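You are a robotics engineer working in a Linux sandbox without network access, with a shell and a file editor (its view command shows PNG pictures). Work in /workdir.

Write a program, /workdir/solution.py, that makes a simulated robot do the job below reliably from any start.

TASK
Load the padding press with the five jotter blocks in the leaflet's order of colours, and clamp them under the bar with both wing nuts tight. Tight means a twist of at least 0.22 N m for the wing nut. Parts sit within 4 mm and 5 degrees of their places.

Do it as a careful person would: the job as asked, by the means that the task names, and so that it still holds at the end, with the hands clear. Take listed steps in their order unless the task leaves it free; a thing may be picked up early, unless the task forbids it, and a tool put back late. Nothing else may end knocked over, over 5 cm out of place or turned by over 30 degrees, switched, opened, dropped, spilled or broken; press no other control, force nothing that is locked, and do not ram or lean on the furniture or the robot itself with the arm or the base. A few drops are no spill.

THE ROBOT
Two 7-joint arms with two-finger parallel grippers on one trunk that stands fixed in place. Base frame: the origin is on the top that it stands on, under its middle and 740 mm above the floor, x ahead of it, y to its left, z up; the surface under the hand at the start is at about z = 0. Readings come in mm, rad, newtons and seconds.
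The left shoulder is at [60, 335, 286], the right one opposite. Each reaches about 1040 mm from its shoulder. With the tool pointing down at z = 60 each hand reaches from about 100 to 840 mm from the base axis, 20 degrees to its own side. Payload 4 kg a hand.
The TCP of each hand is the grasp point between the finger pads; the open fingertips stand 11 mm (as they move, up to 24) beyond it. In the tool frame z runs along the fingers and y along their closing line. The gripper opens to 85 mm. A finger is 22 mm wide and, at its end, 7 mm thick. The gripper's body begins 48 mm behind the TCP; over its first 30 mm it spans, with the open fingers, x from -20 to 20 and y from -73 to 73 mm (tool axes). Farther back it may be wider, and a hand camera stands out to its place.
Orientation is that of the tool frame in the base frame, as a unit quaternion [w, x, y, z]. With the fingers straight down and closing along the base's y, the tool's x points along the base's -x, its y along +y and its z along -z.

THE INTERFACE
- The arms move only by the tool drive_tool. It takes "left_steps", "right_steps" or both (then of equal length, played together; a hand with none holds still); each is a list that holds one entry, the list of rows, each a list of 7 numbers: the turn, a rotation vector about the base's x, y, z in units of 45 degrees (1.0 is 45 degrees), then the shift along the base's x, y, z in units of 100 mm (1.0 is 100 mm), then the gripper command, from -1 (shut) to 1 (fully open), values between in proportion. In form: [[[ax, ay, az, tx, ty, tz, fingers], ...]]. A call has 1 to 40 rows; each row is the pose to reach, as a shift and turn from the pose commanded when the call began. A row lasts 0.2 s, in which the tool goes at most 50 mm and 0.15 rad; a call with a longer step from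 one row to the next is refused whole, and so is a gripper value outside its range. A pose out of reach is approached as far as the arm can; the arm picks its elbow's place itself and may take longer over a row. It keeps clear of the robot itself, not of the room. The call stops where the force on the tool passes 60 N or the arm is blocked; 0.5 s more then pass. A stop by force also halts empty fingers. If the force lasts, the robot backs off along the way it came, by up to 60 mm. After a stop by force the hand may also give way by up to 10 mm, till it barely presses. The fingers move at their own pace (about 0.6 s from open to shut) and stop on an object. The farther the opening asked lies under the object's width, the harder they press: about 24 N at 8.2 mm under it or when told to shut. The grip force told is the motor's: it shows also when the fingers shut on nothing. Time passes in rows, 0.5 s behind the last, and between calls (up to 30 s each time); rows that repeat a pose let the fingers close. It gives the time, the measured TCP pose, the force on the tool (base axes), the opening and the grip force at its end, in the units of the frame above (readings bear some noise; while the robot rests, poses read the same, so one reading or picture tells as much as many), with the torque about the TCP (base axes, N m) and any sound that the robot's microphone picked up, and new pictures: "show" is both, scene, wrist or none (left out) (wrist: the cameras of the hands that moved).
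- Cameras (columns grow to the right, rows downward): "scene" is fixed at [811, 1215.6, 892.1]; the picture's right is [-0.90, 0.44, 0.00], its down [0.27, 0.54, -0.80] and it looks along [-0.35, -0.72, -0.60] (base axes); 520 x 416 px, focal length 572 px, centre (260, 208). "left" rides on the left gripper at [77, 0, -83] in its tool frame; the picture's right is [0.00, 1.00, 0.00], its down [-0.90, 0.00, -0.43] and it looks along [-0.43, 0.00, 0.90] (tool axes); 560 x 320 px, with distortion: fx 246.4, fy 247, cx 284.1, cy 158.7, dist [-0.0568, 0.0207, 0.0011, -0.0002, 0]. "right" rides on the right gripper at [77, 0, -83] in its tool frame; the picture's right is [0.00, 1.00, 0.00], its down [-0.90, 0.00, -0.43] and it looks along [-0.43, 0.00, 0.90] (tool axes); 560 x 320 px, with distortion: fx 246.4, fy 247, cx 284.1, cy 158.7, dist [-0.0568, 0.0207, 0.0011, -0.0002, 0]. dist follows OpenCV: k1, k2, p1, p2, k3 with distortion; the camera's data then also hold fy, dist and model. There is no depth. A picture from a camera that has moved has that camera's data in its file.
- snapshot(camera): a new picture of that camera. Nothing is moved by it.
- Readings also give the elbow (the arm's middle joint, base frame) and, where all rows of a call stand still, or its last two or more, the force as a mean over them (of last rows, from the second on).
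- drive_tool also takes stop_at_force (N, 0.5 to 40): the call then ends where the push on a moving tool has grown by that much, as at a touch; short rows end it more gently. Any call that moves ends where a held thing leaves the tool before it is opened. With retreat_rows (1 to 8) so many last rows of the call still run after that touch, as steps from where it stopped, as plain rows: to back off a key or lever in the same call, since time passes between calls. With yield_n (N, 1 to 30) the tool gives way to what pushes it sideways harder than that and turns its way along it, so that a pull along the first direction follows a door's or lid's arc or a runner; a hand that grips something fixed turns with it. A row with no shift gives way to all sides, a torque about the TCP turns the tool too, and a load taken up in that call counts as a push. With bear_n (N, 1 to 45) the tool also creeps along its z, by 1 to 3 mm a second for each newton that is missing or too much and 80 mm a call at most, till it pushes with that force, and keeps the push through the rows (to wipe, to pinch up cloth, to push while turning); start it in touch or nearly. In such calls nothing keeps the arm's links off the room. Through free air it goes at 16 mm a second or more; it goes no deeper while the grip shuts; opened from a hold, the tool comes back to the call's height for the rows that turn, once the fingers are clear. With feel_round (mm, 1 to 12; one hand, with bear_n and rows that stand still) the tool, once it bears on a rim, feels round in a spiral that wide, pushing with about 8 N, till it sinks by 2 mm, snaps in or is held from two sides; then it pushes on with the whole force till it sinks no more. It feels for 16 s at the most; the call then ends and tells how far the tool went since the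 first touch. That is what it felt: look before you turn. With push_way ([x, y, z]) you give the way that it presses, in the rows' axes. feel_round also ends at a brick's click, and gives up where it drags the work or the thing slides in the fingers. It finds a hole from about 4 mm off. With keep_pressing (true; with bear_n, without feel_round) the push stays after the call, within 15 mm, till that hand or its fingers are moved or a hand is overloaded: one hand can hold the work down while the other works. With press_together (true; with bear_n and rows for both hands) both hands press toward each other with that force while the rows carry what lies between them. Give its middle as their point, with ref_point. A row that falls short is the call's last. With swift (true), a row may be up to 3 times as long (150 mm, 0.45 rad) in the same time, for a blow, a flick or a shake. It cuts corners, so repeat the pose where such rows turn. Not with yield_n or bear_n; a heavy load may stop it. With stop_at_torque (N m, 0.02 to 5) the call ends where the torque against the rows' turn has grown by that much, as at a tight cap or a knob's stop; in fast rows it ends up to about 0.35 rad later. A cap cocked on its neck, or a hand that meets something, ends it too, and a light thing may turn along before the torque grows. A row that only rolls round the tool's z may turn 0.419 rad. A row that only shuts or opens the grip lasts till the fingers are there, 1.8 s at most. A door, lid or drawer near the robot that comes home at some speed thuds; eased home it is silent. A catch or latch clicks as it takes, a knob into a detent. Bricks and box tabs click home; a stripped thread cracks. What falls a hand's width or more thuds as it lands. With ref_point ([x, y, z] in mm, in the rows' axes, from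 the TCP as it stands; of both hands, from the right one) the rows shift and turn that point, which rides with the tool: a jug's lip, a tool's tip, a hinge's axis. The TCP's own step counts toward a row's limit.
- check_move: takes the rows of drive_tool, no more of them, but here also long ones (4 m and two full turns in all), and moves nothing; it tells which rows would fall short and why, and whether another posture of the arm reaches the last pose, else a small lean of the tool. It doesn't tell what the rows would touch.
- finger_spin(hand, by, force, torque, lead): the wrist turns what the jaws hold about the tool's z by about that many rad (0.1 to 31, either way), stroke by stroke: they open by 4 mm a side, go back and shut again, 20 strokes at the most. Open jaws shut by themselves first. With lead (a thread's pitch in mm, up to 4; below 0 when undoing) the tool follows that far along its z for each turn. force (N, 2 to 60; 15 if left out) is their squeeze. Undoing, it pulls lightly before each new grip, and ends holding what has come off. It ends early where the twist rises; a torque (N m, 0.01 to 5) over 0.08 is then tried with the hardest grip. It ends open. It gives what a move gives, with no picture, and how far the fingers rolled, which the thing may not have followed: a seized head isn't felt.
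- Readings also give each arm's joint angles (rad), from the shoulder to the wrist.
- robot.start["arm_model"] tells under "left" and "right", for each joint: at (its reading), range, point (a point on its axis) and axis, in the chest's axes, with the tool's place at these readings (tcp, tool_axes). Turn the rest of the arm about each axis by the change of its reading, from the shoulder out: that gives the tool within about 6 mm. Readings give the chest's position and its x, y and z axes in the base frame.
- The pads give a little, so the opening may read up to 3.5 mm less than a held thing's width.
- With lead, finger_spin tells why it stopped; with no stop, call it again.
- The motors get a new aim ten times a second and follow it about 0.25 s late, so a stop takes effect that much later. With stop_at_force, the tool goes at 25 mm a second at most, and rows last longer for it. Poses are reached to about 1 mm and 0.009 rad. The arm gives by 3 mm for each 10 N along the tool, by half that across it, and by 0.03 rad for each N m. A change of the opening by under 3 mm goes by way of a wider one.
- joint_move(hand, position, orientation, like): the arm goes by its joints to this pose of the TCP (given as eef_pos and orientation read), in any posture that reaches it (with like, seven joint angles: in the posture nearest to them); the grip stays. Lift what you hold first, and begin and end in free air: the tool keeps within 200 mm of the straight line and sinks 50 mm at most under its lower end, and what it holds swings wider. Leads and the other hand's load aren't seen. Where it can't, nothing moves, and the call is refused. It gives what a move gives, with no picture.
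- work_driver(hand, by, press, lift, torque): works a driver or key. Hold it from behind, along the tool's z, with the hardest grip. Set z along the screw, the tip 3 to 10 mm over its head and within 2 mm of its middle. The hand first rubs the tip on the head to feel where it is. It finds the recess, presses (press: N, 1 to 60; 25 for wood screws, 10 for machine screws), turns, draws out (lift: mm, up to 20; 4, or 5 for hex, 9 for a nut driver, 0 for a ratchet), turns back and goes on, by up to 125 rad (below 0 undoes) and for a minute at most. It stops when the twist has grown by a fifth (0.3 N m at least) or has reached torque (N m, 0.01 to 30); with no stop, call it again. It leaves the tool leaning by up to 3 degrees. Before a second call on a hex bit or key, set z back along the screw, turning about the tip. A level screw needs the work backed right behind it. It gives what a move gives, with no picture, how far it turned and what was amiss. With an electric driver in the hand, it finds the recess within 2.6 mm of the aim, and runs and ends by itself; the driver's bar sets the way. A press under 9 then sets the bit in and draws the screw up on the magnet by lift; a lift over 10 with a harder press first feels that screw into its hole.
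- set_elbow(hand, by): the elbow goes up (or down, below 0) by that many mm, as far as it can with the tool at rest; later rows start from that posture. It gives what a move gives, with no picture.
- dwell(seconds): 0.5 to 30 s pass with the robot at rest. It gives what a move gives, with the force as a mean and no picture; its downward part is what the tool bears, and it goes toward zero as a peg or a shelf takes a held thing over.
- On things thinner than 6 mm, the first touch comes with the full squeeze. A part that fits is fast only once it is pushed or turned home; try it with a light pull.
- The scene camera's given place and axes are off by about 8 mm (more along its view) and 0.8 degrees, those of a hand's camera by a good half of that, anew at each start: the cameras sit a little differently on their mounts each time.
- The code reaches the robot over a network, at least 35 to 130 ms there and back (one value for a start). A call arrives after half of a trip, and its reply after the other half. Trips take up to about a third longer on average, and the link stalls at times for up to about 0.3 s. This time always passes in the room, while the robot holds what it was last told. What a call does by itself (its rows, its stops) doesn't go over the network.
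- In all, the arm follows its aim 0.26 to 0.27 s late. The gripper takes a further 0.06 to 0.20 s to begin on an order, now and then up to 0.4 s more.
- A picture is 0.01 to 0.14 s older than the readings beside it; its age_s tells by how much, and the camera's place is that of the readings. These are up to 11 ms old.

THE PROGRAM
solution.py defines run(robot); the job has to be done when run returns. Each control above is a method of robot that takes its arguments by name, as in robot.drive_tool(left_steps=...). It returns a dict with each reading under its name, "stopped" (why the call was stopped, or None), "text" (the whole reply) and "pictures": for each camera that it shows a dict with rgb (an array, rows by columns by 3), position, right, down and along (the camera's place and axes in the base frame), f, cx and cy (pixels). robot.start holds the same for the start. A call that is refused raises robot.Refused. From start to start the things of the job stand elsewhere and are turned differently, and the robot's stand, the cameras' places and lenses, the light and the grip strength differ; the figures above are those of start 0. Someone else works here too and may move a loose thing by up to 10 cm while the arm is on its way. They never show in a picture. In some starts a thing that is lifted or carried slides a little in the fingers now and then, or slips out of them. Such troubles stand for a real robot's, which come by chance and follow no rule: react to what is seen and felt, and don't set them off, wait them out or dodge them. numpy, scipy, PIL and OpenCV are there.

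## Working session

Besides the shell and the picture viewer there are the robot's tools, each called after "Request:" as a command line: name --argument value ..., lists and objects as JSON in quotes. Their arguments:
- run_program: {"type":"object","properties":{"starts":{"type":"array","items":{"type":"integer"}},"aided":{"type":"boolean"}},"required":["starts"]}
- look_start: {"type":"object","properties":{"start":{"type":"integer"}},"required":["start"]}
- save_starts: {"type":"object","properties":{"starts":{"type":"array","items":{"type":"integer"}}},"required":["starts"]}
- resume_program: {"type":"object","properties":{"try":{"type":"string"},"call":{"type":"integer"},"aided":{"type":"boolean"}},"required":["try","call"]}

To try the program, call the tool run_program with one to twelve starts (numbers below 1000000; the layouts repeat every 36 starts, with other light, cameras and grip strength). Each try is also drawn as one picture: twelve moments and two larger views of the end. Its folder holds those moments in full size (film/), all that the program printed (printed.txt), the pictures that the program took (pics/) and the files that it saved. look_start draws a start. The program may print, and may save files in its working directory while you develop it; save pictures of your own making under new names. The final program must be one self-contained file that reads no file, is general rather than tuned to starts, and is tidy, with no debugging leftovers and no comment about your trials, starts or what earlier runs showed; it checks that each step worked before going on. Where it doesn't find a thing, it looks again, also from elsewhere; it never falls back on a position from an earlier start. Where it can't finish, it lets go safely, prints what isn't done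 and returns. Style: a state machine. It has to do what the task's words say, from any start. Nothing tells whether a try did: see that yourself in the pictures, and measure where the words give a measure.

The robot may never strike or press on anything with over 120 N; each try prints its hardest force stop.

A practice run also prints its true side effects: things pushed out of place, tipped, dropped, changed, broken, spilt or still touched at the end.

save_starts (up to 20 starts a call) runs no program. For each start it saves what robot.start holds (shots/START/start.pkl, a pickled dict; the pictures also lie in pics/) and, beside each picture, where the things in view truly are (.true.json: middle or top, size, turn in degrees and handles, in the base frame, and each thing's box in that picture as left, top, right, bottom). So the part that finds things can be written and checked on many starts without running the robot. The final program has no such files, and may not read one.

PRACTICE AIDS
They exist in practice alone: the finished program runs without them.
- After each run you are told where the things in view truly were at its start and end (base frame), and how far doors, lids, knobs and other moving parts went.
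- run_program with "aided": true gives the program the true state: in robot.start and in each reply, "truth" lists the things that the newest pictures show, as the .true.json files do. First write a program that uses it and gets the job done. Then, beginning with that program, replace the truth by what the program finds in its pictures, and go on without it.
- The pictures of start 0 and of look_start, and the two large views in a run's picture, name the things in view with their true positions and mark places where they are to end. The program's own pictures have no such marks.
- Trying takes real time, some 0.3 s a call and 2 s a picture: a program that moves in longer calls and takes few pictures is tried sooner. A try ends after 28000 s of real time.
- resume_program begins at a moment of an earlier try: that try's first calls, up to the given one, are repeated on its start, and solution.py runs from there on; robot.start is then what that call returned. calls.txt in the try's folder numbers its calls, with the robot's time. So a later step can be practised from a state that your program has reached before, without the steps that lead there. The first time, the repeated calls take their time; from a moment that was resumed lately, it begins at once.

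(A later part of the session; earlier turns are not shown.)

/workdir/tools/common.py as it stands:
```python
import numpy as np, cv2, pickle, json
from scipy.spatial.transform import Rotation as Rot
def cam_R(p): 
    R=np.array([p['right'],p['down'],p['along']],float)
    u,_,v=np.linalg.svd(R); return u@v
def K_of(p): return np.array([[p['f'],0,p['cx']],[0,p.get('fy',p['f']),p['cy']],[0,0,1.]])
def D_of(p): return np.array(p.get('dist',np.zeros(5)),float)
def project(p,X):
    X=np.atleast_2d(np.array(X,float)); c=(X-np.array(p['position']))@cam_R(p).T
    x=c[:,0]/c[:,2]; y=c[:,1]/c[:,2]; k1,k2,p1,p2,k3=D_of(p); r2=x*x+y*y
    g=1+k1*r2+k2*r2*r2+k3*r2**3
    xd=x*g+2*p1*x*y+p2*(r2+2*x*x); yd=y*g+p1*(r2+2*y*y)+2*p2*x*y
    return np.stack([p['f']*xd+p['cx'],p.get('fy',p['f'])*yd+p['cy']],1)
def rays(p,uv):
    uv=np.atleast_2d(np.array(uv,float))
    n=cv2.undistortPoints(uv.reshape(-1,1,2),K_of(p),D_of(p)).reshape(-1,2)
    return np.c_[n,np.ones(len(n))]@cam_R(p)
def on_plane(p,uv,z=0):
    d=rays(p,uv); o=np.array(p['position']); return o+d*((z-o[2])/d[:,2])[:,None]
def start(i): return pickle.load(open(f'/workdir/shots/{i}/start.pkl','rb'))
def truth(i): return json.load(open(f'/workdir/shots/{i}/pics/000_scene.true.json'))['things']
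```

View /workdir/view/a.png

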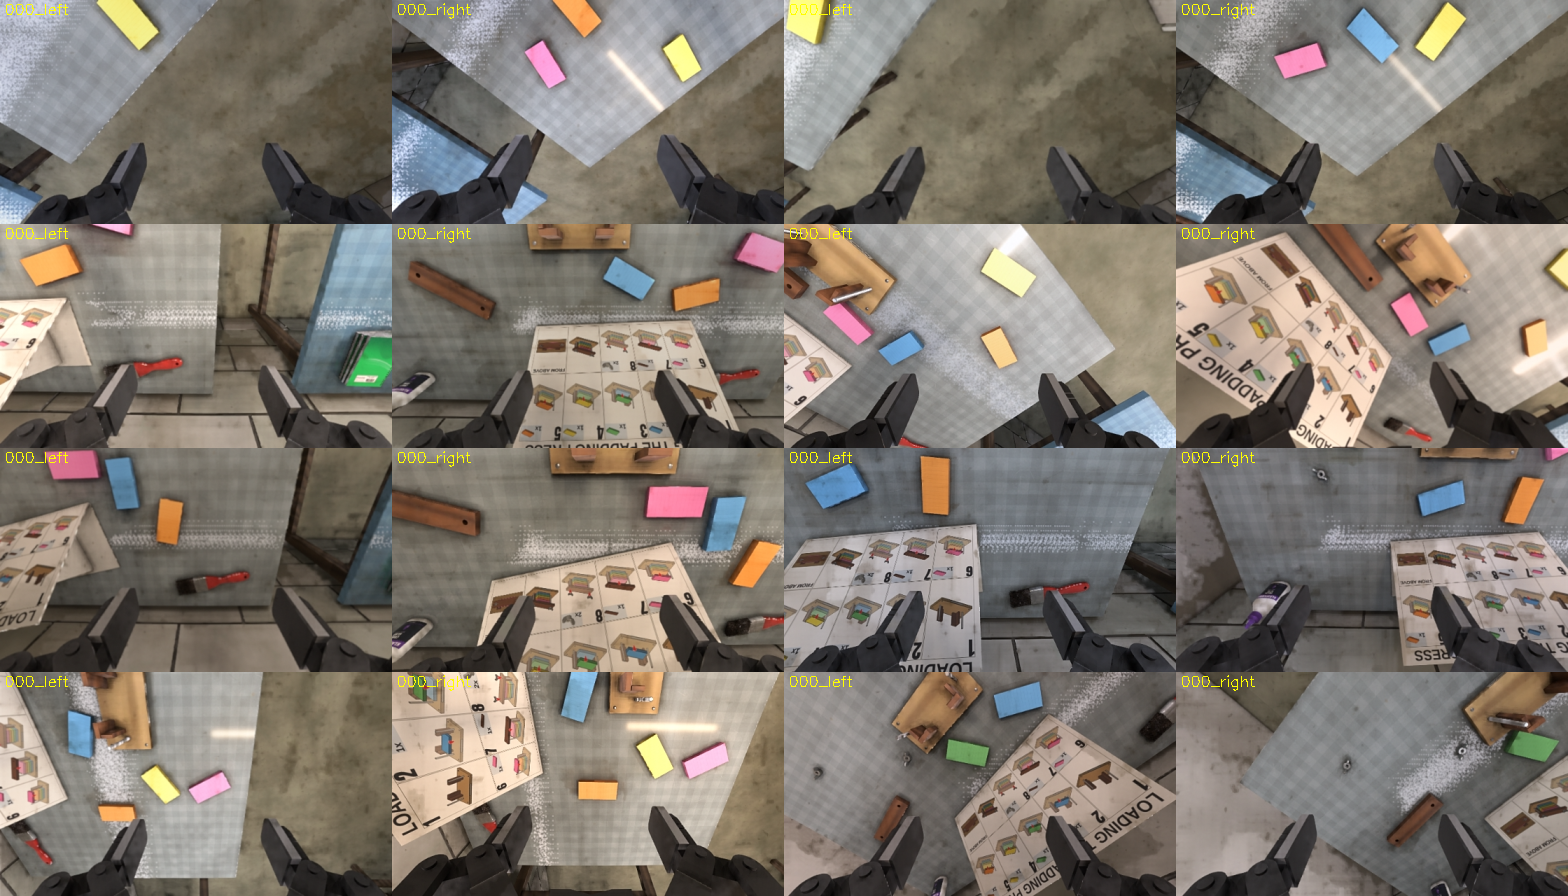

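```bash
mkdir -p /workdir/src /workdir/exp && cd /workdir && cat > src/00_head.py <<'E'
"""Load the padding press with five jotter blocks and clamp them with the bar and two wing nuts.

Lengths are in mm, angles in rad, forces in N.  A pose is a 4 x 4 matrix in the base frame.
"""
import itertools

import cv2
import numpy as np
from scipy import ndimage
from scipy.optimize import least_squares
from scipy.spatial.transform import Rotation

HANDS = ("left", "right")
UP = np.array([0.0, 0.0, 1.0])


# ---------------------------------------------------------------- poses

def pose(position=(0, 0, 0), turn=(0, 0, 0)):
    """A pose from a position and a rotation vector."""
    T = np.eye(4)
    T[:3, :3] = Rotation.from_rotvec(turn).as_matrix()
    T[:3, 3] = position
    return T


def flat(x, y, z=0.0, yaw=0.0):
    """The pose of a thing that lies level."""
    return pose((x, y, z), (0, 0, yaw))


def pointing_down(position, yaw, lean=0.0):
    """A tool pose; the camera is on the side opposite to yaw and a lean lifts it."""
    return flat(*position, yaw) @ pose(turn=(0, np.pi + lean, 0))


def shifted(T, shift):
    T = T.copy()
    T[:3, 3] += shift
    return T


def apply(T, points):
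    return np.asarray(points, float) @ T[:3, :3].T + T[:3, 3]


def inverse(T):
    return np.linalg.inv(T)


def yaw_of(T):
    return np.arctan2(T[1, 0], T[0, 0])


def tilt_of(T):
    return np.arccos(np.clip(T[2, 2], -1, 1))


def turn_between(A, B):
    """The rotation vector, in base axes, that takes pose A to pose B."""
    return Rotation.from_matrix(B[:3, :3] @ A[:3, :3].T).as_rotvec()


def wrap(angle, period=2 * np.pi):
    return (angle + period / 2) % period - period / 2


def norm(v):
    return np.linalg.norm(v, axis=-1)


def unit(v):
    return v / np.maximum(norm(v), 1e-9)[..., None]


def grid(*axes):
    return np.array(list(itertools.product(*axes)), float)


def spins(axis, angles):
    """Rotation matrices about one unit axis."""
    K = np.cross(np.eye(3), axis)
    s, c = np.sin(angles)[:, None, None], np.cos(angles)[:, None, None]
    return np.eye(3) + s * K + (1 - c) * (K @ K)

E
cat > src/20_chain.py <<'E'

# ---------------------------------------------------------------- arm kinematics

class Chain:
    """Forward and inverse kinematics of one arm, from the robot's own arm model."""

    def __init__(self, model, chest):
        self.limits = np.array(model["range"], float)
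        self.points = np.array(model["point"] + [model["tcp"]], float) + chest
        self.axes = unit(np.array(model["axis"] + model["tool_axes"], float))
        for j in range(6, -1, -1):
            R = spins(self.axes[j], np.array([-model["at"][j]]))[0]
            self.points[j + 1:] = (self.points[j + 1:] - self.points[j]) @ R.T + self.points[j]
            self.axes[j + 1:] = self.axes[j + 1:] @ R.T
        self.tool = self.axes[7:].T
        self.signs = np.sign(self.axes[:7, 1] + self.axes[:7, 2])
        self.shoulder = np.r_[self.points[0, :2], self.points[1, 2]]
        self.upper, self.fore, self.hand = np.diff(self.points[[1, 3, 5, 7], 2])

    def forward(self, Q):
        """Joint points (the last is the TCP), joint axes and tool rotations for rows of angles."""
        Q = np.atleast_2d(Q)
        R = np.tile(np.eye(3), (len(Q), 1, 1))
        points, axes = [np.tile(self.points[0], (len(Q), 1))], []
        for j in range(7):
            axes.append(R @ self.axes[j])
            R = R @ spins(self.axes[j], Q[:, j])
            points.append(points[-1] + R @ (self.points[j + 1] - self.points[j]))
        return np.stack(points, 1), np.stack(axes, 1), R @ self.tool

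    def settle(self, Q, T):
        """The postures nearest to Q that put the tool at T, and which of them do."""
        Q = np.atleast_2d(Q).copy()
        for _ in range(6):
            points, axes, R = self.forward(Q)
            turn = Rotation.from_matrix(T[:3, :3] @ R.transpose(0, 2, 1)).as_rotvec()
            error = np.c_[(T[:3, 3] - points[:, 7]) / 300, turn]
            J = np.concatenate([np.cross(axes, points[:, 7:] - points[:, :7]) / 300, axes], 2)
            damped = J.transpose(0, 2, 1) @ J + 1e-4 * np.eye(6)
            Q += np.clip((J @ np.linalg.solve(damped, error[..., None]))[..., 0], -0.4, 0.4)
        return Q, (norm(error) < 0.003) & (self.slack(Q) > 0.04)

    def slack(self, Q):
        """How far the joint nearest to its end is from it."""
        return np.minimum(Q - self.limits[:, 0], self.limits[:, 1] - Q).min(-1)

    def postures(self, T, swivels=np.radians([0, -20, 20, -40, 40, -60, 60, -80, 80])):
        """Postures with the elbow up that reach T, and how far each one's elbow is swung aside."""
        reach = T[:3, 3] - self.hand * T[:3, 2] - self.shoulder
        d = norm(reach)
        cos_elbow = (d * d - self.upper ** 2 - self.fore ** 2) / (2 * self.upper * self.fore)
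        if not np.cos(self.limits[3, 1]) < cos_elbow < 0.97:
            return np.zeros((0, 7)), np.zeros(0)
        along = reach / d
        side = unit(np.cross(UP, along))
        a = (d * d + self.upper ** 2 - self.fore ** 2) / (2 * d)
        out = np.outer(np.cos(swivels), np.cross(along, side)) + np.outer(np.sin(swivels), side)
        z = (a * along + np.sqrt(self.upper ** 2 - a * a) * out) / self.upper
        y = np.cross(out, along)
        upper = np.stack([np.cross(y, z), y, z], 2)
        elbow = np.full(len(z), np.arccos(cos_elbow))
        wrist = (upper @ spins(np.eye(3)[1], elbow)).transpose(0, 2, 1) @ T[:3, :3] @ self.tool.T
        Q = [np.c_[self.ball_joint(upper, s), elbow, self.ball_joint(wrist, 1)] for s in (1, -1)]
        Q, swing = np.vstack(Q) * self.signs, np.abs(np.tile(swivels, 2))
        keep = (np.abs(Q[:, 2]) < 2.2) & (self.slack(Q) > -0.1)
        if not keep.any():
            return Q[keep], swing[keep]
        Q, good = self.settle(Q[keep], T)
        return Q[good], swing[keep][good]

    @staticmethod
    def ball_joint(R, sign):
        """The z-y-z angles of rotations, with a middle angle of the given sign."""
        first = np.arctan2(sign * R[:, 1, 2], sign * R[:, 0, 2])
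        last = np.arctan2(sign * R[:, 2, 1], -sign * R[:, 2, 0])
        return np.c_[first, sign * np.arccos(np.clip(R[:, 2, 2], -1, 1)), last]

E
cat > exp/e1.py <<'E'
import time, pickle
def quat(T):
    q=Rotation.from_matrix(T[:3,:3]).as_quat(); return [float(q[3]),float(q[0]),float(q[1]),float(q[2])]
def run(robot):
    np.set_printoptions(suppress=True,precision=3,linewidth=170)
    st=robot.start; h='left'
    ch=Chain(st['arm_model'][h],np.array(st['chest position']))
    def tool(st):
        q=st[h+'_orientation']; T=np.eye(4); T[:3,:3]=Rotation.from_quat(q[1:]+q[:1]).as_matrix(); T[:3,3]=st[h+'_eef_pos']; return T
    def rep(tag,T=None):
        q=np.array(st[h+'_joint angles']); P,_,R=ch.forward(q); M=tool(st)
        print(tag,'t',st['time'],'q',q,'fk-meas',(P[0,7]-M[:3,3]).round(1), 'err',None if T is None else ((M[:3,3]-T[:3,3]).round(2),turn_between(T,M)), st['stopped'])
    for T,sw in [(pointing_down((400,350,350),0),0),(pointing_down((320,200,250),-0.8),0),(pointing_down((320,200,250),2.3),0),(pointing_down((320,200,250),2.3),.7),(pointing_down((320,200,250),-2.3),0),(pointing_down((400,400,30),-2.3),0),(pointing_down((400,400,300),-2.3),0)][:5]:
        Q,_=ch.postures(T,np.array([sw])); print('want',Q)
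        t0=time.time()
        try: st=robot.joint_move(hand=h,position=T[:3,3].tolist(),orientation=quat(T),like=Q[0].tolist())
        except robot.Refused as e: print('refused',e)
        rep('jm',T); print(time.time()-t0, [l for l in st['text'].split('\n') if not l.startswith(('left_','right_','chest','time'))])
    def rows(d,n=1,hold=1): return [[list(np.array(d[:3])*k/n/(np.pi/4))+list(np.array(d[3:])*k/n/100)+[1] for k in list(range(1,n+1))+[n]*hold]]
    for k in range(3): st=robot.drive_tool(left_steps=rows([0]*6)); rep('zero',T)
    for k in range(2): st=robot.dwell(seconds=1); rep('dwell',T)
    for k in range(8): st=robot.drive_tool(left_steps=rows([0,0,0,.3,0,0])); T=shifted(T,(.3,0,0)); rep('x+.3',T)
    for k in range(8): st=robot.drive_tool(left_steps=rows([0,0,0,-.3,0,0])); T=shifted(T,(-.3,0,0)); rep('x-.3',T)
    for k in range(4): st=robot.drive_tool(left_steps=rows([0,0,0,0,0,-20],4)); T=shifted(T,(0,0,-20)); rep('z-20',T)
    for k in range(2): st=robot.drive_tool(left_steps=rows([0,0,0,0,0,40],4)); T=shifted(T,(0,0,40)); rep('z+40',T)
    for k in range(2): st=robot.drive_tool(left_steps=rows([0,0,0,0,0,-40],4),stop_at_force=5); T=shifted(T,(0,0,-40)); rep('z-40 saf',T)
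    st=robot.drive_tool(left_steps=rows([0,0,0,0,0,180],5)); T=shifted(T,(0,0,180)); rep('up',T)
    for k in range(6): 
        st=robot.drive_tool(left_steps=rows([0,0,0,20*(-1)**k,0,0],2),show='wrist'); T=shifted(T,(20*(-1)**k,0,0)); rep('x+-20',T)
        p=st['pictures'][h]; C=np.eye(4); C[:3,:3]=np.array([p['right'],p['down'],p['along']]).T; C[:3,3]=p['position']; print((inverse(tool(st))@C)[:3].ravel())
    for T in [pointing_down((589,5,150),-0.8), pointing_down((400,400,-30),-0.8)]:
        Q,_=ch.postures(T,np.array([0.])); rw=list(turn_between(tool(st),T)/(np.pi/4))+list((T[:3,3]-tool(st)[:3,3])/100)+[1]
        print(robot.check_move(left_steps=[[rw]])['text'])
E
cat src/00_head.py src/20_chain.py exp/e1.py > solution.py; python3 - <<'E'
import sys; sys.path.insert(0,'/workdir'); sys.path.insert(0,'/workdir/tools')
from solution import *
from common import start
np.set_printoptions(suppress=True,precision=3,linewidth=170)
s=start(0)
for h in HANDS:
    ch=Chain(s['arm_model'][h],np.array(s['chest position']))
    T=pointing_down(s[h+'_eef_pos'],0); print(s[h+'_joint angles']); import time; t=time.time(); r=ch.postures(T); print(r[0][:4],r[1],time.time()-t)
E
```

```text
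[0.035, 0.222, 0.677, 1.347, -0.138, 1.62, -2.519]
[[-0.473  0.204  0.001  1.328 -0.     1.609 -2.668]
 [ 0.221  0.261  0.956  1.352 -0.213  1.635 -2.438]
 [-1.12   0.322 -0.943  1.306  0.259  1.64  -2.921]
 [ 0.44   0.425  1.455  1.358 -0.426  1.717 -2.204]] [0.    0.349 0.349 0.698 1.047 1.047 0.349 0.349 0.698 1.047 1.047] 0.016025304794311523
[0.897, 0.482, 0.002, 1.335, 0.0, 1.325, 2.246]
[[ 0.897  0.483  0.     1.334 -0.     1.324  2.245]
 [ 0.547  0.556 -0.607  1.319  0.313  1.361  1.995]
 [ 1.263  0.521  0.615  1.351 -0.298  1.361  2.492]
 [ 0.351  0.703 -1.069  1.31   0.606  1.467  1.771]] [0.    0.349 0.349 0.698 0.698 1.047 1.047 1.396 0.698 0.698 1.047 1.047 1.396] 0.014490842819213867
```

Request:
run_program --starts '[0]'

```text
start 0: the program crashed; ended at 0 s after 0 calls; force stops 0; side effects: none; picture: runs/006_start0/film.png
truly, at the start (base frame, mm): jotter block middle [513.0, 239.0, 8.0], turned -83.0 degrees; jotter block middle [67.0, 194.0, 8.0], turned -44.0 degrees; jotter block middle [376.0, 432.0, 8.0], turned 81.0 degrees; jotter block middle [615.0, 385.0, 8.0], turned 140.0 degrees; jotter block middle [528.0, 535.0, 8.0], turned 12.0 degrees; pressing bar middle [267.0, 22.0, 9.0], turned -178.0 degrees; wing nut middle [241.0, -149.0, 11.0], turned -87.0 degrees; leaflet middle [589.0, 5.0, 133.0], turned -145.0 degrees
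truly, at the end (base frame, mm): jotter block middle [513.0, 239.0, 8.0], turned -83.0 degrees; jotter block middle [67.0, 194.0, 8.0], turned -44.0 degrees; jotter block middle [376.0, 432.0, 8.0], turned 81.0 degrees; jotter block middle [615.0, 385.0, 8.0], turned 140.0 degrees; jotter block middle [528.0, 535.0, 8.0], turned 12.0 degrees; pressing bar middle [267.0, 22.0, 9.0], turned -178.0 degrees; wing nut middle [241.0, -149.0, 11.0], turned -87.0 degrees; leaflet middle [589.0, 5.0, 133.0], turned -145.0 degrees
want []
Traceback (most recent call last):
  File "solution.py", line 178, in run
    try: st=robot.joint_move(hand=h,position=T[:3,3].tolist(),orientation=quat(T),like=Q[0].tolist())
                                                                                       ~^^^
IndexError: index 0 is out of bounds for axis 0 with size 0
```

```bash
cd /workdir; cat runs/006_start0/printed.txt | sed 's/array//g; s/  */ /g' | cut -c1-260 | head -48
```

```text
want []
Traceback (most recent call last):
 File "solution.py", line 178, in run
 try: st=robot.joint_move(hand=h,position=T[:3,3].tolist(),orientation=quat(T),like=Q[0].tolist())
 ~^^^
IndexError: index 0 is out of bounds for axis 0 with size 0
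```

```bash
cd /workdir; sed -i 's/(pointing_down((400,350,350),0),0)/(pointing_down((400,350,350),-0.4),0)/' exp/e1.py; cat src/00_head.py src/20_chain.py exp/e1.py > solution.py
```

```text
(no output)
```

Request:
run_program --starts '[0]'

```text
start 0: the program ran to its end; ended at 56 s after 43 calls; force stops 0; side effects: none; picture: runs/007_start0/film.png
truly, at the start (base frame, mm): jotter block middle [513.0, 239.0, 8.0], turned -83.0 degrees; jotter block middle [67.0, 194.0, 8.0], turned -44.0 degrees; jotter block middle [376.0, 432.0, 8.0], turned 81.0 degrees; jotter block middle [615.0, 385.0, 8.0], turned 140.0 degrees; jotter block middle [528.0, 535.0, 8.0], turned 12.0 degrees; pressing bar middle [267.0, 22.0, 9.0], turned -178.0 degrees; wing nut middle [241.0, -149.0, 11.0], turned -87.0 degrees; leaflet middle [589.0, 5.0, 133.0], turned -145.0 degrees
truly, at the end (base frame, mm): jotter block middle [513.0, 239.0, 8.0], turned -83.0 degrees; jotter block middle [67.0, 194.0, 8.0], turned -44.0 degrees; jotter block middle [376.0, 432.0, 8.0], turned 81.0 degrees; jotter block middle [615.0, 385.0, 8.0], turned 140.0 degrees; jotter block middle [528.0, 535.0, 8.0], turned 12.0 degrees; pressing bar middle [267.0, 22.0, 9.0], turned -178.0 degrees; wing nut middle [241.0, -149.0, 11.0], turned -87.0 degrees; wing nut middle [12.0, -134.0, 11.0], turned -121.0 degrees; leaflet middle [589.0, 5.0, 133.0], turned -145.0 degrees
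  2.108  0.026  0.941 -1.339] fk-meas [-0.4  0.2  0.2] err (array([-0.3, -0.7,  0.4]), array([-0.002, -0.001,  0.005])) None
z+40 t 41.6 q [ 0.239  0.038 -0.225  2.021  0.009  1.084 -1.316] fk-meas [-0.2  0.4 -0. ] err (array([ 0.2,  0. , -0.3]), array([ 0.   , -0.   ,  0.005])) None
z-40 saf t 44.0 q [ 0.248  0.099 -0.227  2.107  0.026  0.941 -1.335] fk-meas [-1.1 -0.1 -0.3] err (array([ 0.9,  0.2, -0.2]), array([ 0.   , -0.   ,  0.005])) None
z-40 saf t 46.4 q [ 0.26   0.171 -0.223  2.183  0.052  0.792 -1.363] fk-meas [ 0.4 -0.2  0.1] err (array([0.2, 0.6, 0.6]), array([ 0.   , -0.   ,  0.005])) None
up t 48.2 q [ 0.234 -0.047 -0.211  1.765 -0.01   1.421 -1.29 ] fk-meas [-0.2  0.3  0. ] err (array([-0.8,  0.3,  0. ]), array([-0.002, -0.001,  0.005])) None
x+-20 t 49.4 q [ 0.227  0.    -0.201  1.721 -0.002  1.421 -1.274] fk-meas [-0.2 -0.2  0. ] err (array([-0.3,  0.2,  0. ]), array([-0.001,  0.002,  0.005])) None
[  0.     -0.904  -0.428  76.883   1.      0.     -0.     -0.504   0.     -0.429   0.903 -83.14 ]
x+-20 t 50.6 q [ 0.234 -0.044 -0.211  1.761 -0.009  1.422 -1.29 ] fk-meas [-0.1  0.   0.4] err (array([0.4, 0.3, 0. ]), array([ 0.   , -0.   ,  0.005])) None
[ -0.001  -0.903  -0.429  76.761   1.     -0.001  -0.     -0.594   0.     -0.429   0.903 -83.2  ]
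x+-20 t 51.8 q [ 0.227  0.002 -0.202  1.721  0.     1.419 -1.276] fk-meas [ 0.3  0.1 -0.3] err (array([ 0. , -0.1, -0.3]), array([-0.001,  0.002,  0.005])) None
[  0.     -0.904  -0.428  76.9     1.     -0.     -0.     -0.786   0.     -0.428   0.904 -83.24 ]
x+-20 t 53.0 q [ 0.234 -0.045 -0.211  1.763 -0.01   1.422 -1.29 ] fk-meas [-0.  -0.3 -0.1] err (array([-0.5,  0.7,  0.2]), array([-0.002, -0.001,  0.005])) None
[ -0.     -0.904  -0.428  76.808   1.      0.     -0.001  -0.01    0.001  -0.428   0.904 -83.263]
x+-20 t 54.2 q [ 0.227  0.002 -0.202  1.723  0.     1.417 -1.276] fk-meas [ 0.   0.2 -0.1] err (array([ 0.2, -0.2, -1.1]), array([-0.001,  0.002,  0.005])) None
[ -0.     -0.903  -0.429  76.609   1.     -0.     -0.     -0.662   0.     -0.429   0.903 -83.339]
x+-20 t 55.5 q [ 0.234 -0.044 -0.213  1.763 -0.01   1.422 -1.29 ] fk-meas [-0.6 -0.5 -0.5] err (array([-0.1,  0.3,  0.3]), array([ 0.   , -0.   ,  0.005])) None
[ -0.     -0.903  -0.429  76.47    1.     -0.      0.     -0.47   -0.     -0.429   0.903 -83.   ]
left hand would fall short: row 1 (row 1: the arm would meet the other arm; short by 298.0 mm and 1.152 rad; another posture of the arm reaches the last pose)
every row is in reach
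```

```bash
cd /workdir; cat runs/007_start0/printed.txt | sed 's/array//g; s/  */ /g' | cut -c1-200 | head -46
```

```text
want [[-0.061 0.071 0.002 1.647 -0. 1.424 -2.679]]
jm t 2.5 q [ 0.003 0.072 0.068 1.648 -0.003 1.426 -2.677] fk-meas [-0.5 0. -0.3] err (([ 0.3, -0.5, -0.5]), ([0.001, 0.004, 0.001])) None
1.6548066139221191 []
want [[ 0.461 0.031 0.002 2.026 -0. 1.085 -2.8 ]]
jm t 4.6 q [ 0.278 0.037 -0.188 2.021 0.007 1.086 -2.81 ] fk-meas [-0.5 0.1 -0. ] err (([-0.1, -0.4, -0.1]), ([-0.002, 0.001, 0.001])) None
1.1759252548217773 []
want [[ 0.461 0.031 0.002 2.026 -0. 1.085 0.383]]
refused it found no way there; nothing moved
jm t 4.6 q [ 0.278 0.037 -0.188 2.021 0.007 1.086 -2.81 ] fk-meas [-0.5 0.1 -0. ] err (([-0.1, -0.4, -0.1]), ([-0.001, -0.003, -3.099])) None
0.23171043395996094 []
want [[-0.737 0.516 -1.677 1.999 0.543 1.252 -0.301]
 [ 2.292 -0.517 1.361 2.054 0.534 1.253 -0.303]]
refused it found no way there; nothing moved
jm t 4.6 q [ 0.278 0.037 -0.188 2.021 0.007 1.086 -2.81 ] fk-meas [-0.5 0.1 -0. ] err (([-0.1, -0.4, -0.1]), ([-0.001, -0.003, -3.099])) None
0.24940729141235352 []
want [[ 0.461 0.031 0.002 2.026 -0. 1.085 -1.3 ]]
jm t 9.9 q [ 0.236 0.038 -0.23 2.021 0.009 1.084 -1.316] fk-meas [-0.6 0.3 0.1] err (([ 0.3, -0.4, -0.4]), ([ 0. , -0. , 0.005])) None
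2.541423797607422 []
zero t 10.9 q [ 0.236 0.038 -0.23 2.021 0.009 1.084 -1.318] fk-meas [-0.6 0.2 0. ] err (([ 0.3, -0.3, -0.3]), ([ 0. , -0. , 0.005])) None
zero t 11.9 q [ 0.236 0.038 -0.23 2.021 0.009 1.084 -1.318] fk-meas [-0.6 0.2 0. ] err (([ 0.3, -0.3, -0.3]), ([ 0. , -0. , 0.005])) None
zero t 12.9 q [ 0.236 0.038 -0.23 2.021 0.009 1.084 -1.318] fk-meas [-0.6 0.2 0. ] err (([ 0.3, -0.3, -0.3]), ([ 0. , -0. , 0.005])) None
dwell t 14.5 q [ 0.236 0.038 -0.23 2.021 0.009 1.084 -1.318] fk-meas [-0.6 0.2 0. ] err (([ 0.3, -0.3, -0.3]), ([ 0. , -0. , 0.005])) None
dwell t 16.1 q [ 0.236 0.038 -0.23 2.021 0.009 1.084 -1.318] fk-meas [-0.6 0.2 0. ] err (([ 0.3, -0.3, -0.3]), ([ 0. , -0. , 0.005])) None
x+.3 t 17.1 q [ 0.236 0.038 -0.23 2.021 0.009 1.084 -1.318] fk-meas [-0.6 0.2 0. ] err (([ 0. , -0.3, -0.3]), ([ 0. , -0. , 0.005])) None
x+.3 t 18.1 q [ 0.236 0.037 -0.23 2.018 0.009 1.087 -1.316] fk-meas [-0.1 -0.1 0.1] err (([-0.4, -0.2, 0.7]), ([ 0. , -0. , 0.005])) None
x+.3 t 19.1 q [ 0.236 0.04 -0.23 2.016 0.01 1.087 -1.318] fk-meas [-0.2 0.2 -0.1] err (([ 0.2, -0.7, 0.6]), ([ 0. , -0. , 0.005])) None
x+.3 t 20.1 q [ 0.237 0.042 -0.23 2.018 0.01 1.084 -1.318] fk-meas [-0.4 -0. -0.1] err (([-0.1, -0.7, -0.5]), ([ 0. , -0. , 0.005])) None
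x+.3 t 21.1 q [ 0.237 0.042 -0.23 2.018 0.01 1.084 -1.318] fk-meas [-0.5 -0. -0.2] err (([-0.3, -0.7, -0.4]), ([ 0. , -0. , 0.005])) None
x+.3 t 22.1 q [ 0.236 0.044 -0.229 2.016 0.01 1.084 -1.314] fk-meas [-0.5 -0.3 -0.2] err (([ 0.5, -0.3, -0.4]), ([ 0. , -0. , 0.005])) None
x+.3 t 23.1 q [ 0.236 0.044 -0.229 2.016 0.01 1.084 -1.314] fk-meas [-0.4 -0.3 -0.3] err (([ 0.1, -0.3, -0.3]), ([ 0. , -0. , 0.005])) None
x+.3 t 24.1 q [ 0.236 0.044 -0.229 2.016 0.01 1.084 -1.314] fk-meas [-0.4 -0.3 -0.3] err (([-0.2, -0.3, -0.3]), ([ 0. , -0. , 0.005])) None
x-.3 t 25.1 q [ 0.236 0.044 -0.229 2.016 0.01 1.084 -1.314] fk-meas [-0.4 -0.3 -0.3] err (([ 0.1, -0.3, -0.3]), ([ 0. , -0. , 0.005])) None
x-.3 t 26.1 q [ 0.236 0.042 -0.229 2.016 0.01 1.084 -1.316] fk-meas [ 0.1 -0.6 0.2] err (([-0.1, 0. , -0.2]), ([ 0. , -0. , 0.005])) None
x-.3 t 27.0 q [ 0.236 0.042 -0.229 2.016 0.01 1.084 -1.316] fk-meas [ 0.1 -0.5 0.1] err (([ 0.2, -0.1, -0.1]), ([ 0. , -0. , 0.005])) None
x-.3 t 28.0 q [ 0.236 0.04 -0.229 2.019 0.009 1.084 -1.314] fk-meas [-0.2 -0.7 -0.1] err (([-0.4, 0.4, -0.2]), ([ 0. , -0. , 0.005])) None
x-.3 t 29.0 q [ 0.236 0.04 -0.229 2.019 0.009 1.084 -1.314] fk-meas [-0.2 -0.7 -0.1] err (([-0.1, 0.4, -0.2]), ([ 0. , -0. , 0.005])) None
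x-.3 t 30.1 q [ 0.236 0.04 -0.229 2.019 0.009 1.084 -1.314] fk-meas [-0.2 -0.7 -0.1] err (([ 0.2, 0.4, -0.2]), ([ 0. , -0. , 0.005])) None
x-.3 t 31.0 q [ 0.237 0.038 -0.23 2.016 0.009 1.087 -1.318] fk-meas [ 0.3 -0.2 0.3] err (([ 0.2, -0.8, 0.8]), ([ 0. , -0. , 0.005])) None
x-.3 t 32.0 q [ 0.237 0.038 -0.23 2.016 0.009 1.087 -1.318] fk-meas [ 0.3 -0.3 0.4] err (([ 0.5, -0.7, 0.7]), ([ 0. , -0. , 0.005])) None
z-20 t 33.6 q [ 0.239 0.065 -0.232 2.065 0.017 1.014 -1.326] fk-meas [-0.1 0.1 0.1] err (([-0.2, -0.1, 0. ]), ([-0.001, 0.002, 0.005])) None
z-20 t 35.2 q [ 0.244 0.098 -0.232 2.107 0.026 0.941 -1.337] fk-meas [-0.4 0. -0.3] err (([ 0.1, -0.2, 0.1]), ([ 0. , -0. , 0.005])) None
z-20 t 36.8 q [ 0.251 0.133 -0.232 2.145 0.038 0.869 -1.353] fk-meas [-0.7 -0.1 -0.1] err (([ 0.4, -0.6, 0.5]), ([ 0. , -0. , 0.005])) None
z-20 t 38.4 q [ 0.262 0.173 -0.23 2.185 0.054 0.789 -1.372] fk-meas [-0.7 -0.3 -0.1] err (([-0.1, -1.3, -0.1]), ([ 0. , -0. , 0.005])) None
z+40 t 40.0 q [ 0.248 0.094 -0.23 2.108 0.026 0.941 -1.339] fk-meas [-0.4 0.2 0.2] err (([-0.3, -0.7, 0.4]), ([-0.002, -0.001, 0.005])) None
z+40 t 41.6 q [ 0.239 0.038 -0.225 2.021 0.009 1.084 -1.316] fk-meas [-0.2 0.4 -0. ] err (([ 0.2, 0. , -0.3]), ([ 0. , -0. , 0.005])) None
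z-40 saf t 44.0 q [ 0.248 0.099 -0.227 2.107 0.026 0.941 -1.335] fk-meas [-1.1 -0.1 -0.3] err (([ 0.9, 0.2, -0.2]), ([ 0. , -0. , 0.005])) None
```

```bash
cd /workdir && cat > src/10_parts.py <<'E'

# ---------------------------------------------------------------- the things of the job

class Box:
    """A box in a thing's own frame, from its lowest to its highest corner."""

    def __init__(self, low, high, colour=None):
        self.low, self.high = np.minimum(low, high) * 1.0, np.maximum(low, high) * 1.0
        self.middle, self.half = (self.low + self.high) / 2, (self.high - self.low) / 2
        self.colour = colour

    def corners(self):
        return grid(*zip(self.low, self.high))

    def distance(self, points):
        d = np.abs(points - self.middle) - self.half
        return norm(np.maximum(d, 0)) + np.minimum(d.max(-1), 0)

    def entry(self, eye, ways):
        """How far along each way from the eye the box is met; infinite where it is missed."""
        ways = np.where(np.abs(ways) < 1e-9, 1e-9, ways)
        a, b = (self.low - eye) / ways, (self.high - eye) / ways
        near, far = np.minimum(a, b).max(-1), np.maximum(a, b).min(-1)
        return np.where((near < far) & (far > 0), near, np.inf)

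    def edges(self, step):
        """Points along the edges, each with the edge's direction and its two faces' normals."""
        found = []
        for k in range(3):
            i, j = (k + 1) % 3, (k + 2) % 3
            count = max(int(2 * self.half[k] / step), 1)
            for si, sj in grid((-1, 1), (-1, 1)):
                first, second = si * np.eye(3)[i], sj * np.eye(3)[j]
                for t in (np.arange(count) + 0.5) / count * 2 - 1:
                    offset = (first + second + t * np.eye(3)[k]) * self.half
                    found.append((self.middle + offset, np.eye(3)[k], first, second))
        return np.array(found)


# A loose part's frame lies in the middle of its underside, x along its length.
BLOCK = Box((-55, -27.5, 0), (55, 27.5, 16))
BAR = Box((-100, -24, 0), (100, 24, 18))

# The press's frame lies on the bench under its middle; the guides are on its +y side.
PLATE_TOP, GUIDE_TOP, STUD_TOP, STUD_X = 20.0, 96.0, 126.0, 80.0
PLATE = Box((-110, -57, 0), (110, 59, PLATE_TOP), "tan")
GUIDES = [Box((s * x0, y0, PLATE_TOP), (s * 66, y1, GUIDE_TOP), "brown")
          for s in (-1, 1) for x0, y0, y1 in ((34, 31, 41), (57.5, 5, 31))]
STUDS = [Box((s * STUD_X - 4, -4, PLATE_TOP), (s * STUD_X + 4, 4, STUD_TOP)) for s in (-1, 1)]
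PRESS = [PLATE] + GUIDES + STUDS

E
cat > src/30_view.py <<'E'

# ---------------------------------------------------------------- pictures

# Hue range in degrees and least saturation, once the bench is balanced to grey.
COLOURS = {"blue": (190, 222, 0.27), "green": (85, 150, 0.2), "yellow": (44, 72, 0.22),
           "orange": (19, 43.5, 0.3), "pink": (300, 350, 0.16),
           "tan": (25, 43.5, 0.27), "brown": (5, 25, 0.27)}


class View:
    """One picture and the camera that took it."""

    def __init__(self, picture, camera, correction=np.eye(4)):
        self.camera = camera
        self.rgb = np.asarray(picture["rgb"], np.float32)
        self.size = np.array(self.rgb.shape[1::-1])
        self.focal = np.array([picture["f"], picture.get("fy", picture["f"])], float)
        self.centre = np.array([picture["cx"], picture["cy"]], float)
        self.dist = np.array(picture.get("dist", np.zeros(5)), float)
        axes = np.array([picture["right"], picture["down"], picture["along"]], float).T
        self.told = pose(picture["position"], Rotation.from_matrix(axes).as_rotvec())
        self.pose = self.told @ correction
        self.hidden = np.zeros(self.rgb.shape[:2], np.uint8)
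        self.balanced = self.rgb * self.gains()
        self.hsv = cv2.cvtColor(cv2.GaussianBlur(self.balanced, (0, 0), 0.7), cv2.COLOR_RGB2HSV)

    def gains(self):
        """Channel gains that make the bench a middle grey."""
        uv = grid(np.arange(0, self.size[0], 6), np.arange(0, self.size[1], 6)).astype(int)
        colours = self.rgb[uv[:, 1], uv[:, 0]]
        low, high = colours.min(1), colours.max(1)
        greys = colours[(low > 50) & (high < 245) & (high - low < 0.22 * high)]
        if len(greys) < 50:
            return np.ones(3, np.float32)
        warmth = greys[:, 0] / greys[:, 1]
        bench = np.median(greys[np.abs(warmth - np.percentile(warmth, 30)) < 0.025], 0)
        return (128 / bench).astype(np.float32)

    def project(self, points, camera=None):
        """Pixels of points; those outside the lens's field land far off the picture."""
        camera = self.pose if camera is None else camera
        local = (np.asarray(points, float) - camera[:3, 3]) @ camera[:3, :3]
        depth = np.maximum(local[..., 2], 1e-3)
        x, y = local[..., 0] / depth, local[..., 1] / depth
        r2 = np.minimum(x * x + y * y, 3.0)
        k1, k2, p1, p2, k3 = self.dist
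        radial = 1 + r2 * (k1 + r2 * (k2 + r2 * k3))
        x, y = np.clip(x, -9, 9), np.clip(y, -9, 9)
        bent = np.stack([x * radial + 2 * p1 * x * y + p2 * (r2 + 2 * x * x),
                         y * radial + 2 * p2 * x * y + p1 * (r2 + 2 * y * y)], -1)
        return bent * self.focal + self.centre

    def rays(self, uv):
        K = np.array([[self.focal[0], 0, self.centre[0]], [0, self.focal[1], self.centre[1]], [0, 0, 1]])
        xy = cv2.undistortPoints(np.asarray(uv, float).reshape(-1, 1, 2), K, self.dist)[:, 0]
        return np.c_[xy, np.ones(len(xy))] @ self.pose[:3, :3].T

    def on_level(self, uv, z):
        """Where the pixels' rays meet a level plane."""
        rays, eye = self.rays(uv), self.pose[:3, 3]
        return eye + rays * ((z - eye[2]) / np.minimum(rays[:, 2], -1e-3))[:, None]

    def read(self, image, uv):
        """Interpolated values of an image at pixels."""
        at = np.asarray(uv, np.float32).reshape(-1, 2)
        rows = np.resize(at, (len(at) // 1000 + 1, 1000, 2))
        values = cv2.remap(image, rows, None, cv2.INTER_LINEAR, borderMode=cv2.BORDER_REPLICATE)
        return values.reshape((-1,) + image.shape[2:])[:len(at)].reshape(uv.shape[:-1] + image.shape[2:])

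    def shows(self, uv):
        """Which pixels are in the picture and not covered by the robot."""
        inside = ((uv > 1) & (uv < self.size - 2)).all(-1)
        return inside & (self.read(self.hidden, uv) == 0)

    def mask(self, colour):
        low, high, saturation = COLOURS[colour]
        hue, sat, value = cv2.split(self.hsv)
        return (hue > low) & (hue < high) & (sat > saturation) & (value > 35) & (self.hidden == 0)

    def blobs(self, colour, z, least_pixels=25):
        """Patches of a colour as rectangles on a level: pose, length, width, and whether cut off."""
        mask = cv2.morphologyEx(self.mask(colour).astype(np.uint8), cv2.MORPH_OPEN, np.ones((3, 3)))
        for outline in cv2.findContours(mask, cv2.RETR_EXTERNAL, cv2.CHAIN_APPROX_NONE)[0]:
            if cv2.contourArea(outline) < least_pixels:
                continue
            uv = outline[:, 0].astype(float)
            (x, y), (a, b), angle = cv2.minAreaRect(self.on_level(uv, z)[:, :2].astype(np.float32))
            whole = self.shows(uv + 2 * unit(uv - uv.mean(0))).mean() > 0.97
            yield flat(x, y, 0, np.radians(angle + 90 * (b > a))), max(a, b), min(a, b), not whole

E
cat > src/40_find.py <<'E'

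# ---------------------------------------------------------------- finding the press and the leaflet

def match(views, layers, poses):
    """How well each level pose explains the views.

    A layer is a set of points of the thing, a function that gives an image, and a weight.
    """
    turns = spins(UP, poses[:, 2])
    score = np.zeros(len(poses))
    for points, image_of, weight in layers:
        world = points @ turns.transpose(0, 2, 1) + np.c_[poses[:, :2], np.zeros(len(poses))][:, None]
        total, count = 0.0, 0.1 * len(points)
        for view in views:
            uv = view.project(world)
            seen = view.shows(uv)
            total = total + (view.read(image_of(view), uv) * seen).sum(1)
            count = count + seen.sum(1)
        score += weight * total / count
    return score


def best_match(views, layers, poses, steps):
    """The best of some level poses, improved in ever smaller steps, and its score."""
    for scale in (1, 0.5, 0.25):
        best = poses[match(views, layers, poses).argmax()]
        poses = best + grid(*[(-1, -0.5, 0, 0.5, 1)] * 3) * steps * scale
    score = match(views, layers, poses)
    x, y, yaw = poses[score.argmax()]
    return flat(x, y, 0, yaw), score.max()


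def find_press(views):
    """The rough pose of the press and how well it matches."""
    images = {}

    def image(*colours):
        for view in views:
            images[view, colours] = np.any([view.mask(c) for c in colours], 0).astype(np.float32)
        return lambda view: images[view, colours]

    top = np.r_[grid(range(-100, 101, 25), (-48, -25), [PLATE_TOP]), grid((-100, 0, 100), (0, 25, 48), [PLATE_TOP])]
    around = np.r_[grid(range(-100, 101, 50), (-80, 80), [10]), grid((-135, 135), (-40, 0, 40), [10])]
    guides = np.r_[grid((-50, 50), [36], (50, 70, 90)), grid((-62, 62), (12, 30), (50, 70, 90))]
    layers = [(top, image("tan"), 1), (around, image("tan"), -1), (guides, image("brown"), 0.6)]
    seeds = [T[:2, 3] for view in views for T, length, width, _ in view.blobs("tan", PLATE_TOP, 60)
             if 120 < length < 330 and 40 < width < 230 and norm(T[:2, 3]) < 900]
    if not seeds:
        return None, 0.0
    spots = np.unique(np.round((np.array(seeds)[:, None] + grid(*[(-30, 0, 30)] * 2)) / 30).reshape(-1, 2), axis=0)
    poses = np.array([(x, y, yaw) for x, y in spots * 30 for yaw in np.radians(range(0, 360, 15))])
    return best_match(views, layers, poses, (24, 24, 0.2))

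E
cat > tools/t_press0.py <<'E'
import sys; sys.path.insert(0,'tools'); sys.path.insert(0,'.')
from common import start,truth
exec(''.join(open(f'src/{n}.py').read() for n in ['00_head','10_parts','30_view','40_find']))
import time
np.set_printoptions(suppress=True,precision=0,linewidth=170)
for i in range(36):
    s=start(i); vs=[View(p,c) for c,p in s['pictures'].items()]; t=time.time()
    T,sc=find_press(vs)
    if T is None: print(i,None); continue
    o=''
    for x in truth(i):
        if x['name'] in('leaflet','paint brush','glue bottle'): o+=f" {x['name'][:5]} {apply(inverse(T),x['centre'])[:2]} {np.degrees(wrap(np.radians(x['yaw'])-yaw_of(T))):.0f}"
    print(i,T[:2,3],f'{np.degrees(yaw_of(T)):.0f} sc {sc:.2f} t {time.time()-t:.1f}',o)
E
python3 tools/t_press0.py
```

```text
0 [291. 186.] -142 sc 1.39 t 0.1  leafl [-124.  326.] -3
1 [ 177. -138.] -89 sc 1.17 t 0.1  leafl [ -8. 337.] -0 paint [-427.  439.] 11
2 [ 279. -249.] -91 sc 1.45 t 0.1  leafl [ 18. 324.] 13 paint [-460.  415.] 13
3 [306.   3.] -89 sc 0.34 t 0.1  leafl [ 34. 272.] -1 paint [-438.  360.] 11
4 [ 39. 114.] 129 sc 1.39 t 0.1 
5 [306. 192.] -132 sc 1.33 t 0.1  leafl [ 31. 314.] -3
6 [ 24. 120.] 135 sc 1.41 t 0.1 
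7 [228. 123.] -138 sc 1.39 t 0.1  leafl [-85. 304.] -10
8 [228.  12.] -84 sc 1.04 t 0.1  leafl [-44. 340.] -4 paint [-393.  469.] 6
9 [ 219. -201.] -86 sc 1.28 t 0.1  leafl [-60. 324.] 10
10 [276. 252.] -91 sc 1.19 t 0.1  leafl [ 96. 319.] 0
11 [300. 189.] -135 sc 1.18 t 0.1  leafl [ 69. 310.] -8
12 [ 276. -249.] -93 sc 1.18 t 0.1  leafl [-32. 308.] 13 paint [-470.  406.] 15
13 [231. -96.] -91 sc 1.29 t 0.1  leafl [ 68. 328.] 1 glue  [513. 437.] 1
14 [219. -90.] -87 sc 1.07 t 0.1  leafl [ -9. 335.] 9
15 [582. 546.] -54 sc 0.44 t 0.1  leafl [ 646. -420.] -46 glue  [1140. -669.] -36
16 [ 282. -240.] -91 sc 1.00 t 0.1  leafl [ 34. 342.] -3
17 [273. 150.] -90 sc 1.35 t 0.1  leafl [-46. 324.] -3
18 [ 288. -246.] -92 sc 1.14 t 0.1  leafl [-40. 317.] 10 glue  [508. 436.] 2
19 [249.  99.] -90 sc 1.18 t 0.1  leafl [ 75. 296.] -13 paint [-451.  406.] 12
20 [252.  78.] 70 sc 0.45 t 0.1  leafl [  77. -299.] -147 paint [ 581. -218.] -148
21 [ 216. -198.] -91 sc 1.23 t 0.1  leafl [-42. 343.] 17 paint [-453.  434.] 13
22 [294. 261.] -135 sc 1.25 t 0.1  leafl [ 57. 343.] 8
23 [276. 246.] -93 sc 1.32 t 0.1  leafl [-26. 348.] -13
24 [282. 150.] -89 sc 0.76 t 0.1  leafl [-39. 343.] 4 paint [-439.  434.] 11
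25 [291.  57.] -171 sc 1.20 t 0.1  leafl [-23. 334.] -5
26 [228. 105.] -93 sc 1.43 t 0.1  leafl [-33. 352.] -6 paint [-466.  404.] 15
27 [303. 183.] -132 sc 1.36 t 0.1  leafl [ 39. 322.] 3
28 [270. 147.] -89 sc 1.34 t 0.1  leafl [-76. 343.] -0 paint [-442.  446.] 11
29 [ 273. -252.] -93 sc 1.45 t 0.1  leafl [-109.  326.] 10 paint [-473.  409.] 15
30 [ 306. -195.] -45 sc 1.36 t 0.1  leafl [  6. 330.] 6
31 [ 267. -261.] -89 sc 1.29 t 0.1  leafl [ 10. 326.] -2
32 [228. -48.] -92 sc 1.10 t 0.1  leafl [  5. 344.] -5 glue  [506. 446.] 2 paint [-463.  410.] 14
33 [276. 156.] -93 sc 1.01 t 0.1  leafl [-102.  316.] 3 paint [-465.  406.] 15
34 [273. 246.] -91 sc 1.40 t 0.1  leafl [ 18. 336.] 6 paint [-465.  421.] 13
35 [ 309. -162.] -43 sc 1.23 t 0.1  leafl [ 32. 171.] -1
```

```bash
cd /workdir && cat > tools/t_map.py <<'E'
import sys; sys.path.insert(0,'tools'); sys.path.insert(0,'.')
from common import start,truth
import json
exec(''.join(open(f'src/{n}.py').read() for n in ['00_head','10_parts','30_view','40_find']))
np.set_printoptions(suppress=True,precision=0,linewidth=170)
P={}
for i in range(36):
    s=start(i); vs=[View(p,c) for c,p in s['pictures'].items()]
    T,sc=find_press(vs); th=truth(i)
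    yaw=np.round(yaw_of(T)/(np.pi/4))*np.pi/4
    for x in th:
        if x['name']=='paint brush': yaw=-np.pi/2; T=flat(x['centre'][0]-430,x['centre'][1]-450,0,yaw)
        if x['name']=='glue bottle': yaw=-np.pi/2; T=flat(x['centre'][0]-430,x['centre'][1]+520,0,yaw)
    P[i]=(round(T[0,3]),round(T[1,3]),round(np.degrees(yaw)))
print(P); json.dump(P,open('tools/press_rough.json','w'))
u,v=np.meshgrid(np.arange(-1000,1100,2.),np.arange(700,-600,-2.)); acc=[]
for i in range(36):
    T=flat(P[i][0],P[i][1],0,np.radians(P[i][2])); X=apply(T,np.stack([u,v,0*u],-1))
    for c,p in start(i)['pictures'].items():
        if c!='scene': continue
        w=View(p,c); uv=w.project(X); im=w.read(w.balanced,uv); im[~w.shows(uv)]=np.nan; acc.append(im.astype(np.float16))
M=np.nan_to_num(np.nanmedian(np.array(acc),0)).clip(0,255).astype(np.uint8)
def px(p): return (int((p[0]+1000)/2),int((700-p[1])/2))
for x in range(-1000,1100,100): cv2.putText(M,str(x),px((x,-570)),0,.35,(255,255,0),1); cv2.line(M,px((x,-600)),px((x,-580)),(255,255,0))
for y in range(-500,700,100): cv2.putText(M,str(y),px((-980,y)),0,.35,(255,255,0),1); cv2.line(M,px((-1000,y)),px((-980,y)),(255,255,0))
for i in range(36):
    T=inverse(flat(P[i][0],P[i][1],0,np.radians(P[i][2])))
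    for x in truth(i):
        col={'jotter block':(0,255,0),'pressing bar':(255,0,0),'wing nut':(0,255,255),'leaflet':(255,0,255)}.get(x['name'],(0,0,0))
        cv2.circle(M,px(apply(T,x['centre'])),3,col,-1)
    cv2.circle(M,px(apply(T,(0,0,0))),6,(255,255,255),1)
    for y in (330,-330): cv2.circle(M,px(apply(T,(60,y,0))),6,(0,0,255),1)
cv2.imwrite('view/a.png',M[...,::-1])
E
python3 tools/t_map.py 2>&1 | grep -v Warn
```

```text
{0: (291, 186, -135), 1: (175, -150, -90), 2: (275, -250, -90), 3: (225, 0, -90), 4: (39, 114, 135), 5: (306, 192, -135), 6: (24, 120, 135), 7: (228, 123, -135), 8: (225, 0, -90), 9: (219, -201, -90), 10: (276, 252, -90), 11: (300, 189, -135), 12: (275, -250, -90), 13: (225, -100, -90), 14: (219, -90, -90), 15: (275, -250, -90), 16: (282, -240, -90), 17: (273, 150, -90), 18: (275, -250, -90), 19: (225, 100, -90), 20: (225, 100, -90), 21: (225, -200, -90), 22: (294, 261, -135), 23: (276, 246, -90), 24: (275, 150, -90), 25: (291, 57, -180), 26: (225, 100, -90), 27: (303, 183, -135), 28: (275, 150, -90), 29: (275, -250, -90), 30: (306, -195, -45), 31: (267, -261, -90), 32: (225, -50, -90), 33: (275, 150, -90), 34: (275, 250, -90), 35: (309, -162, -45)}
```

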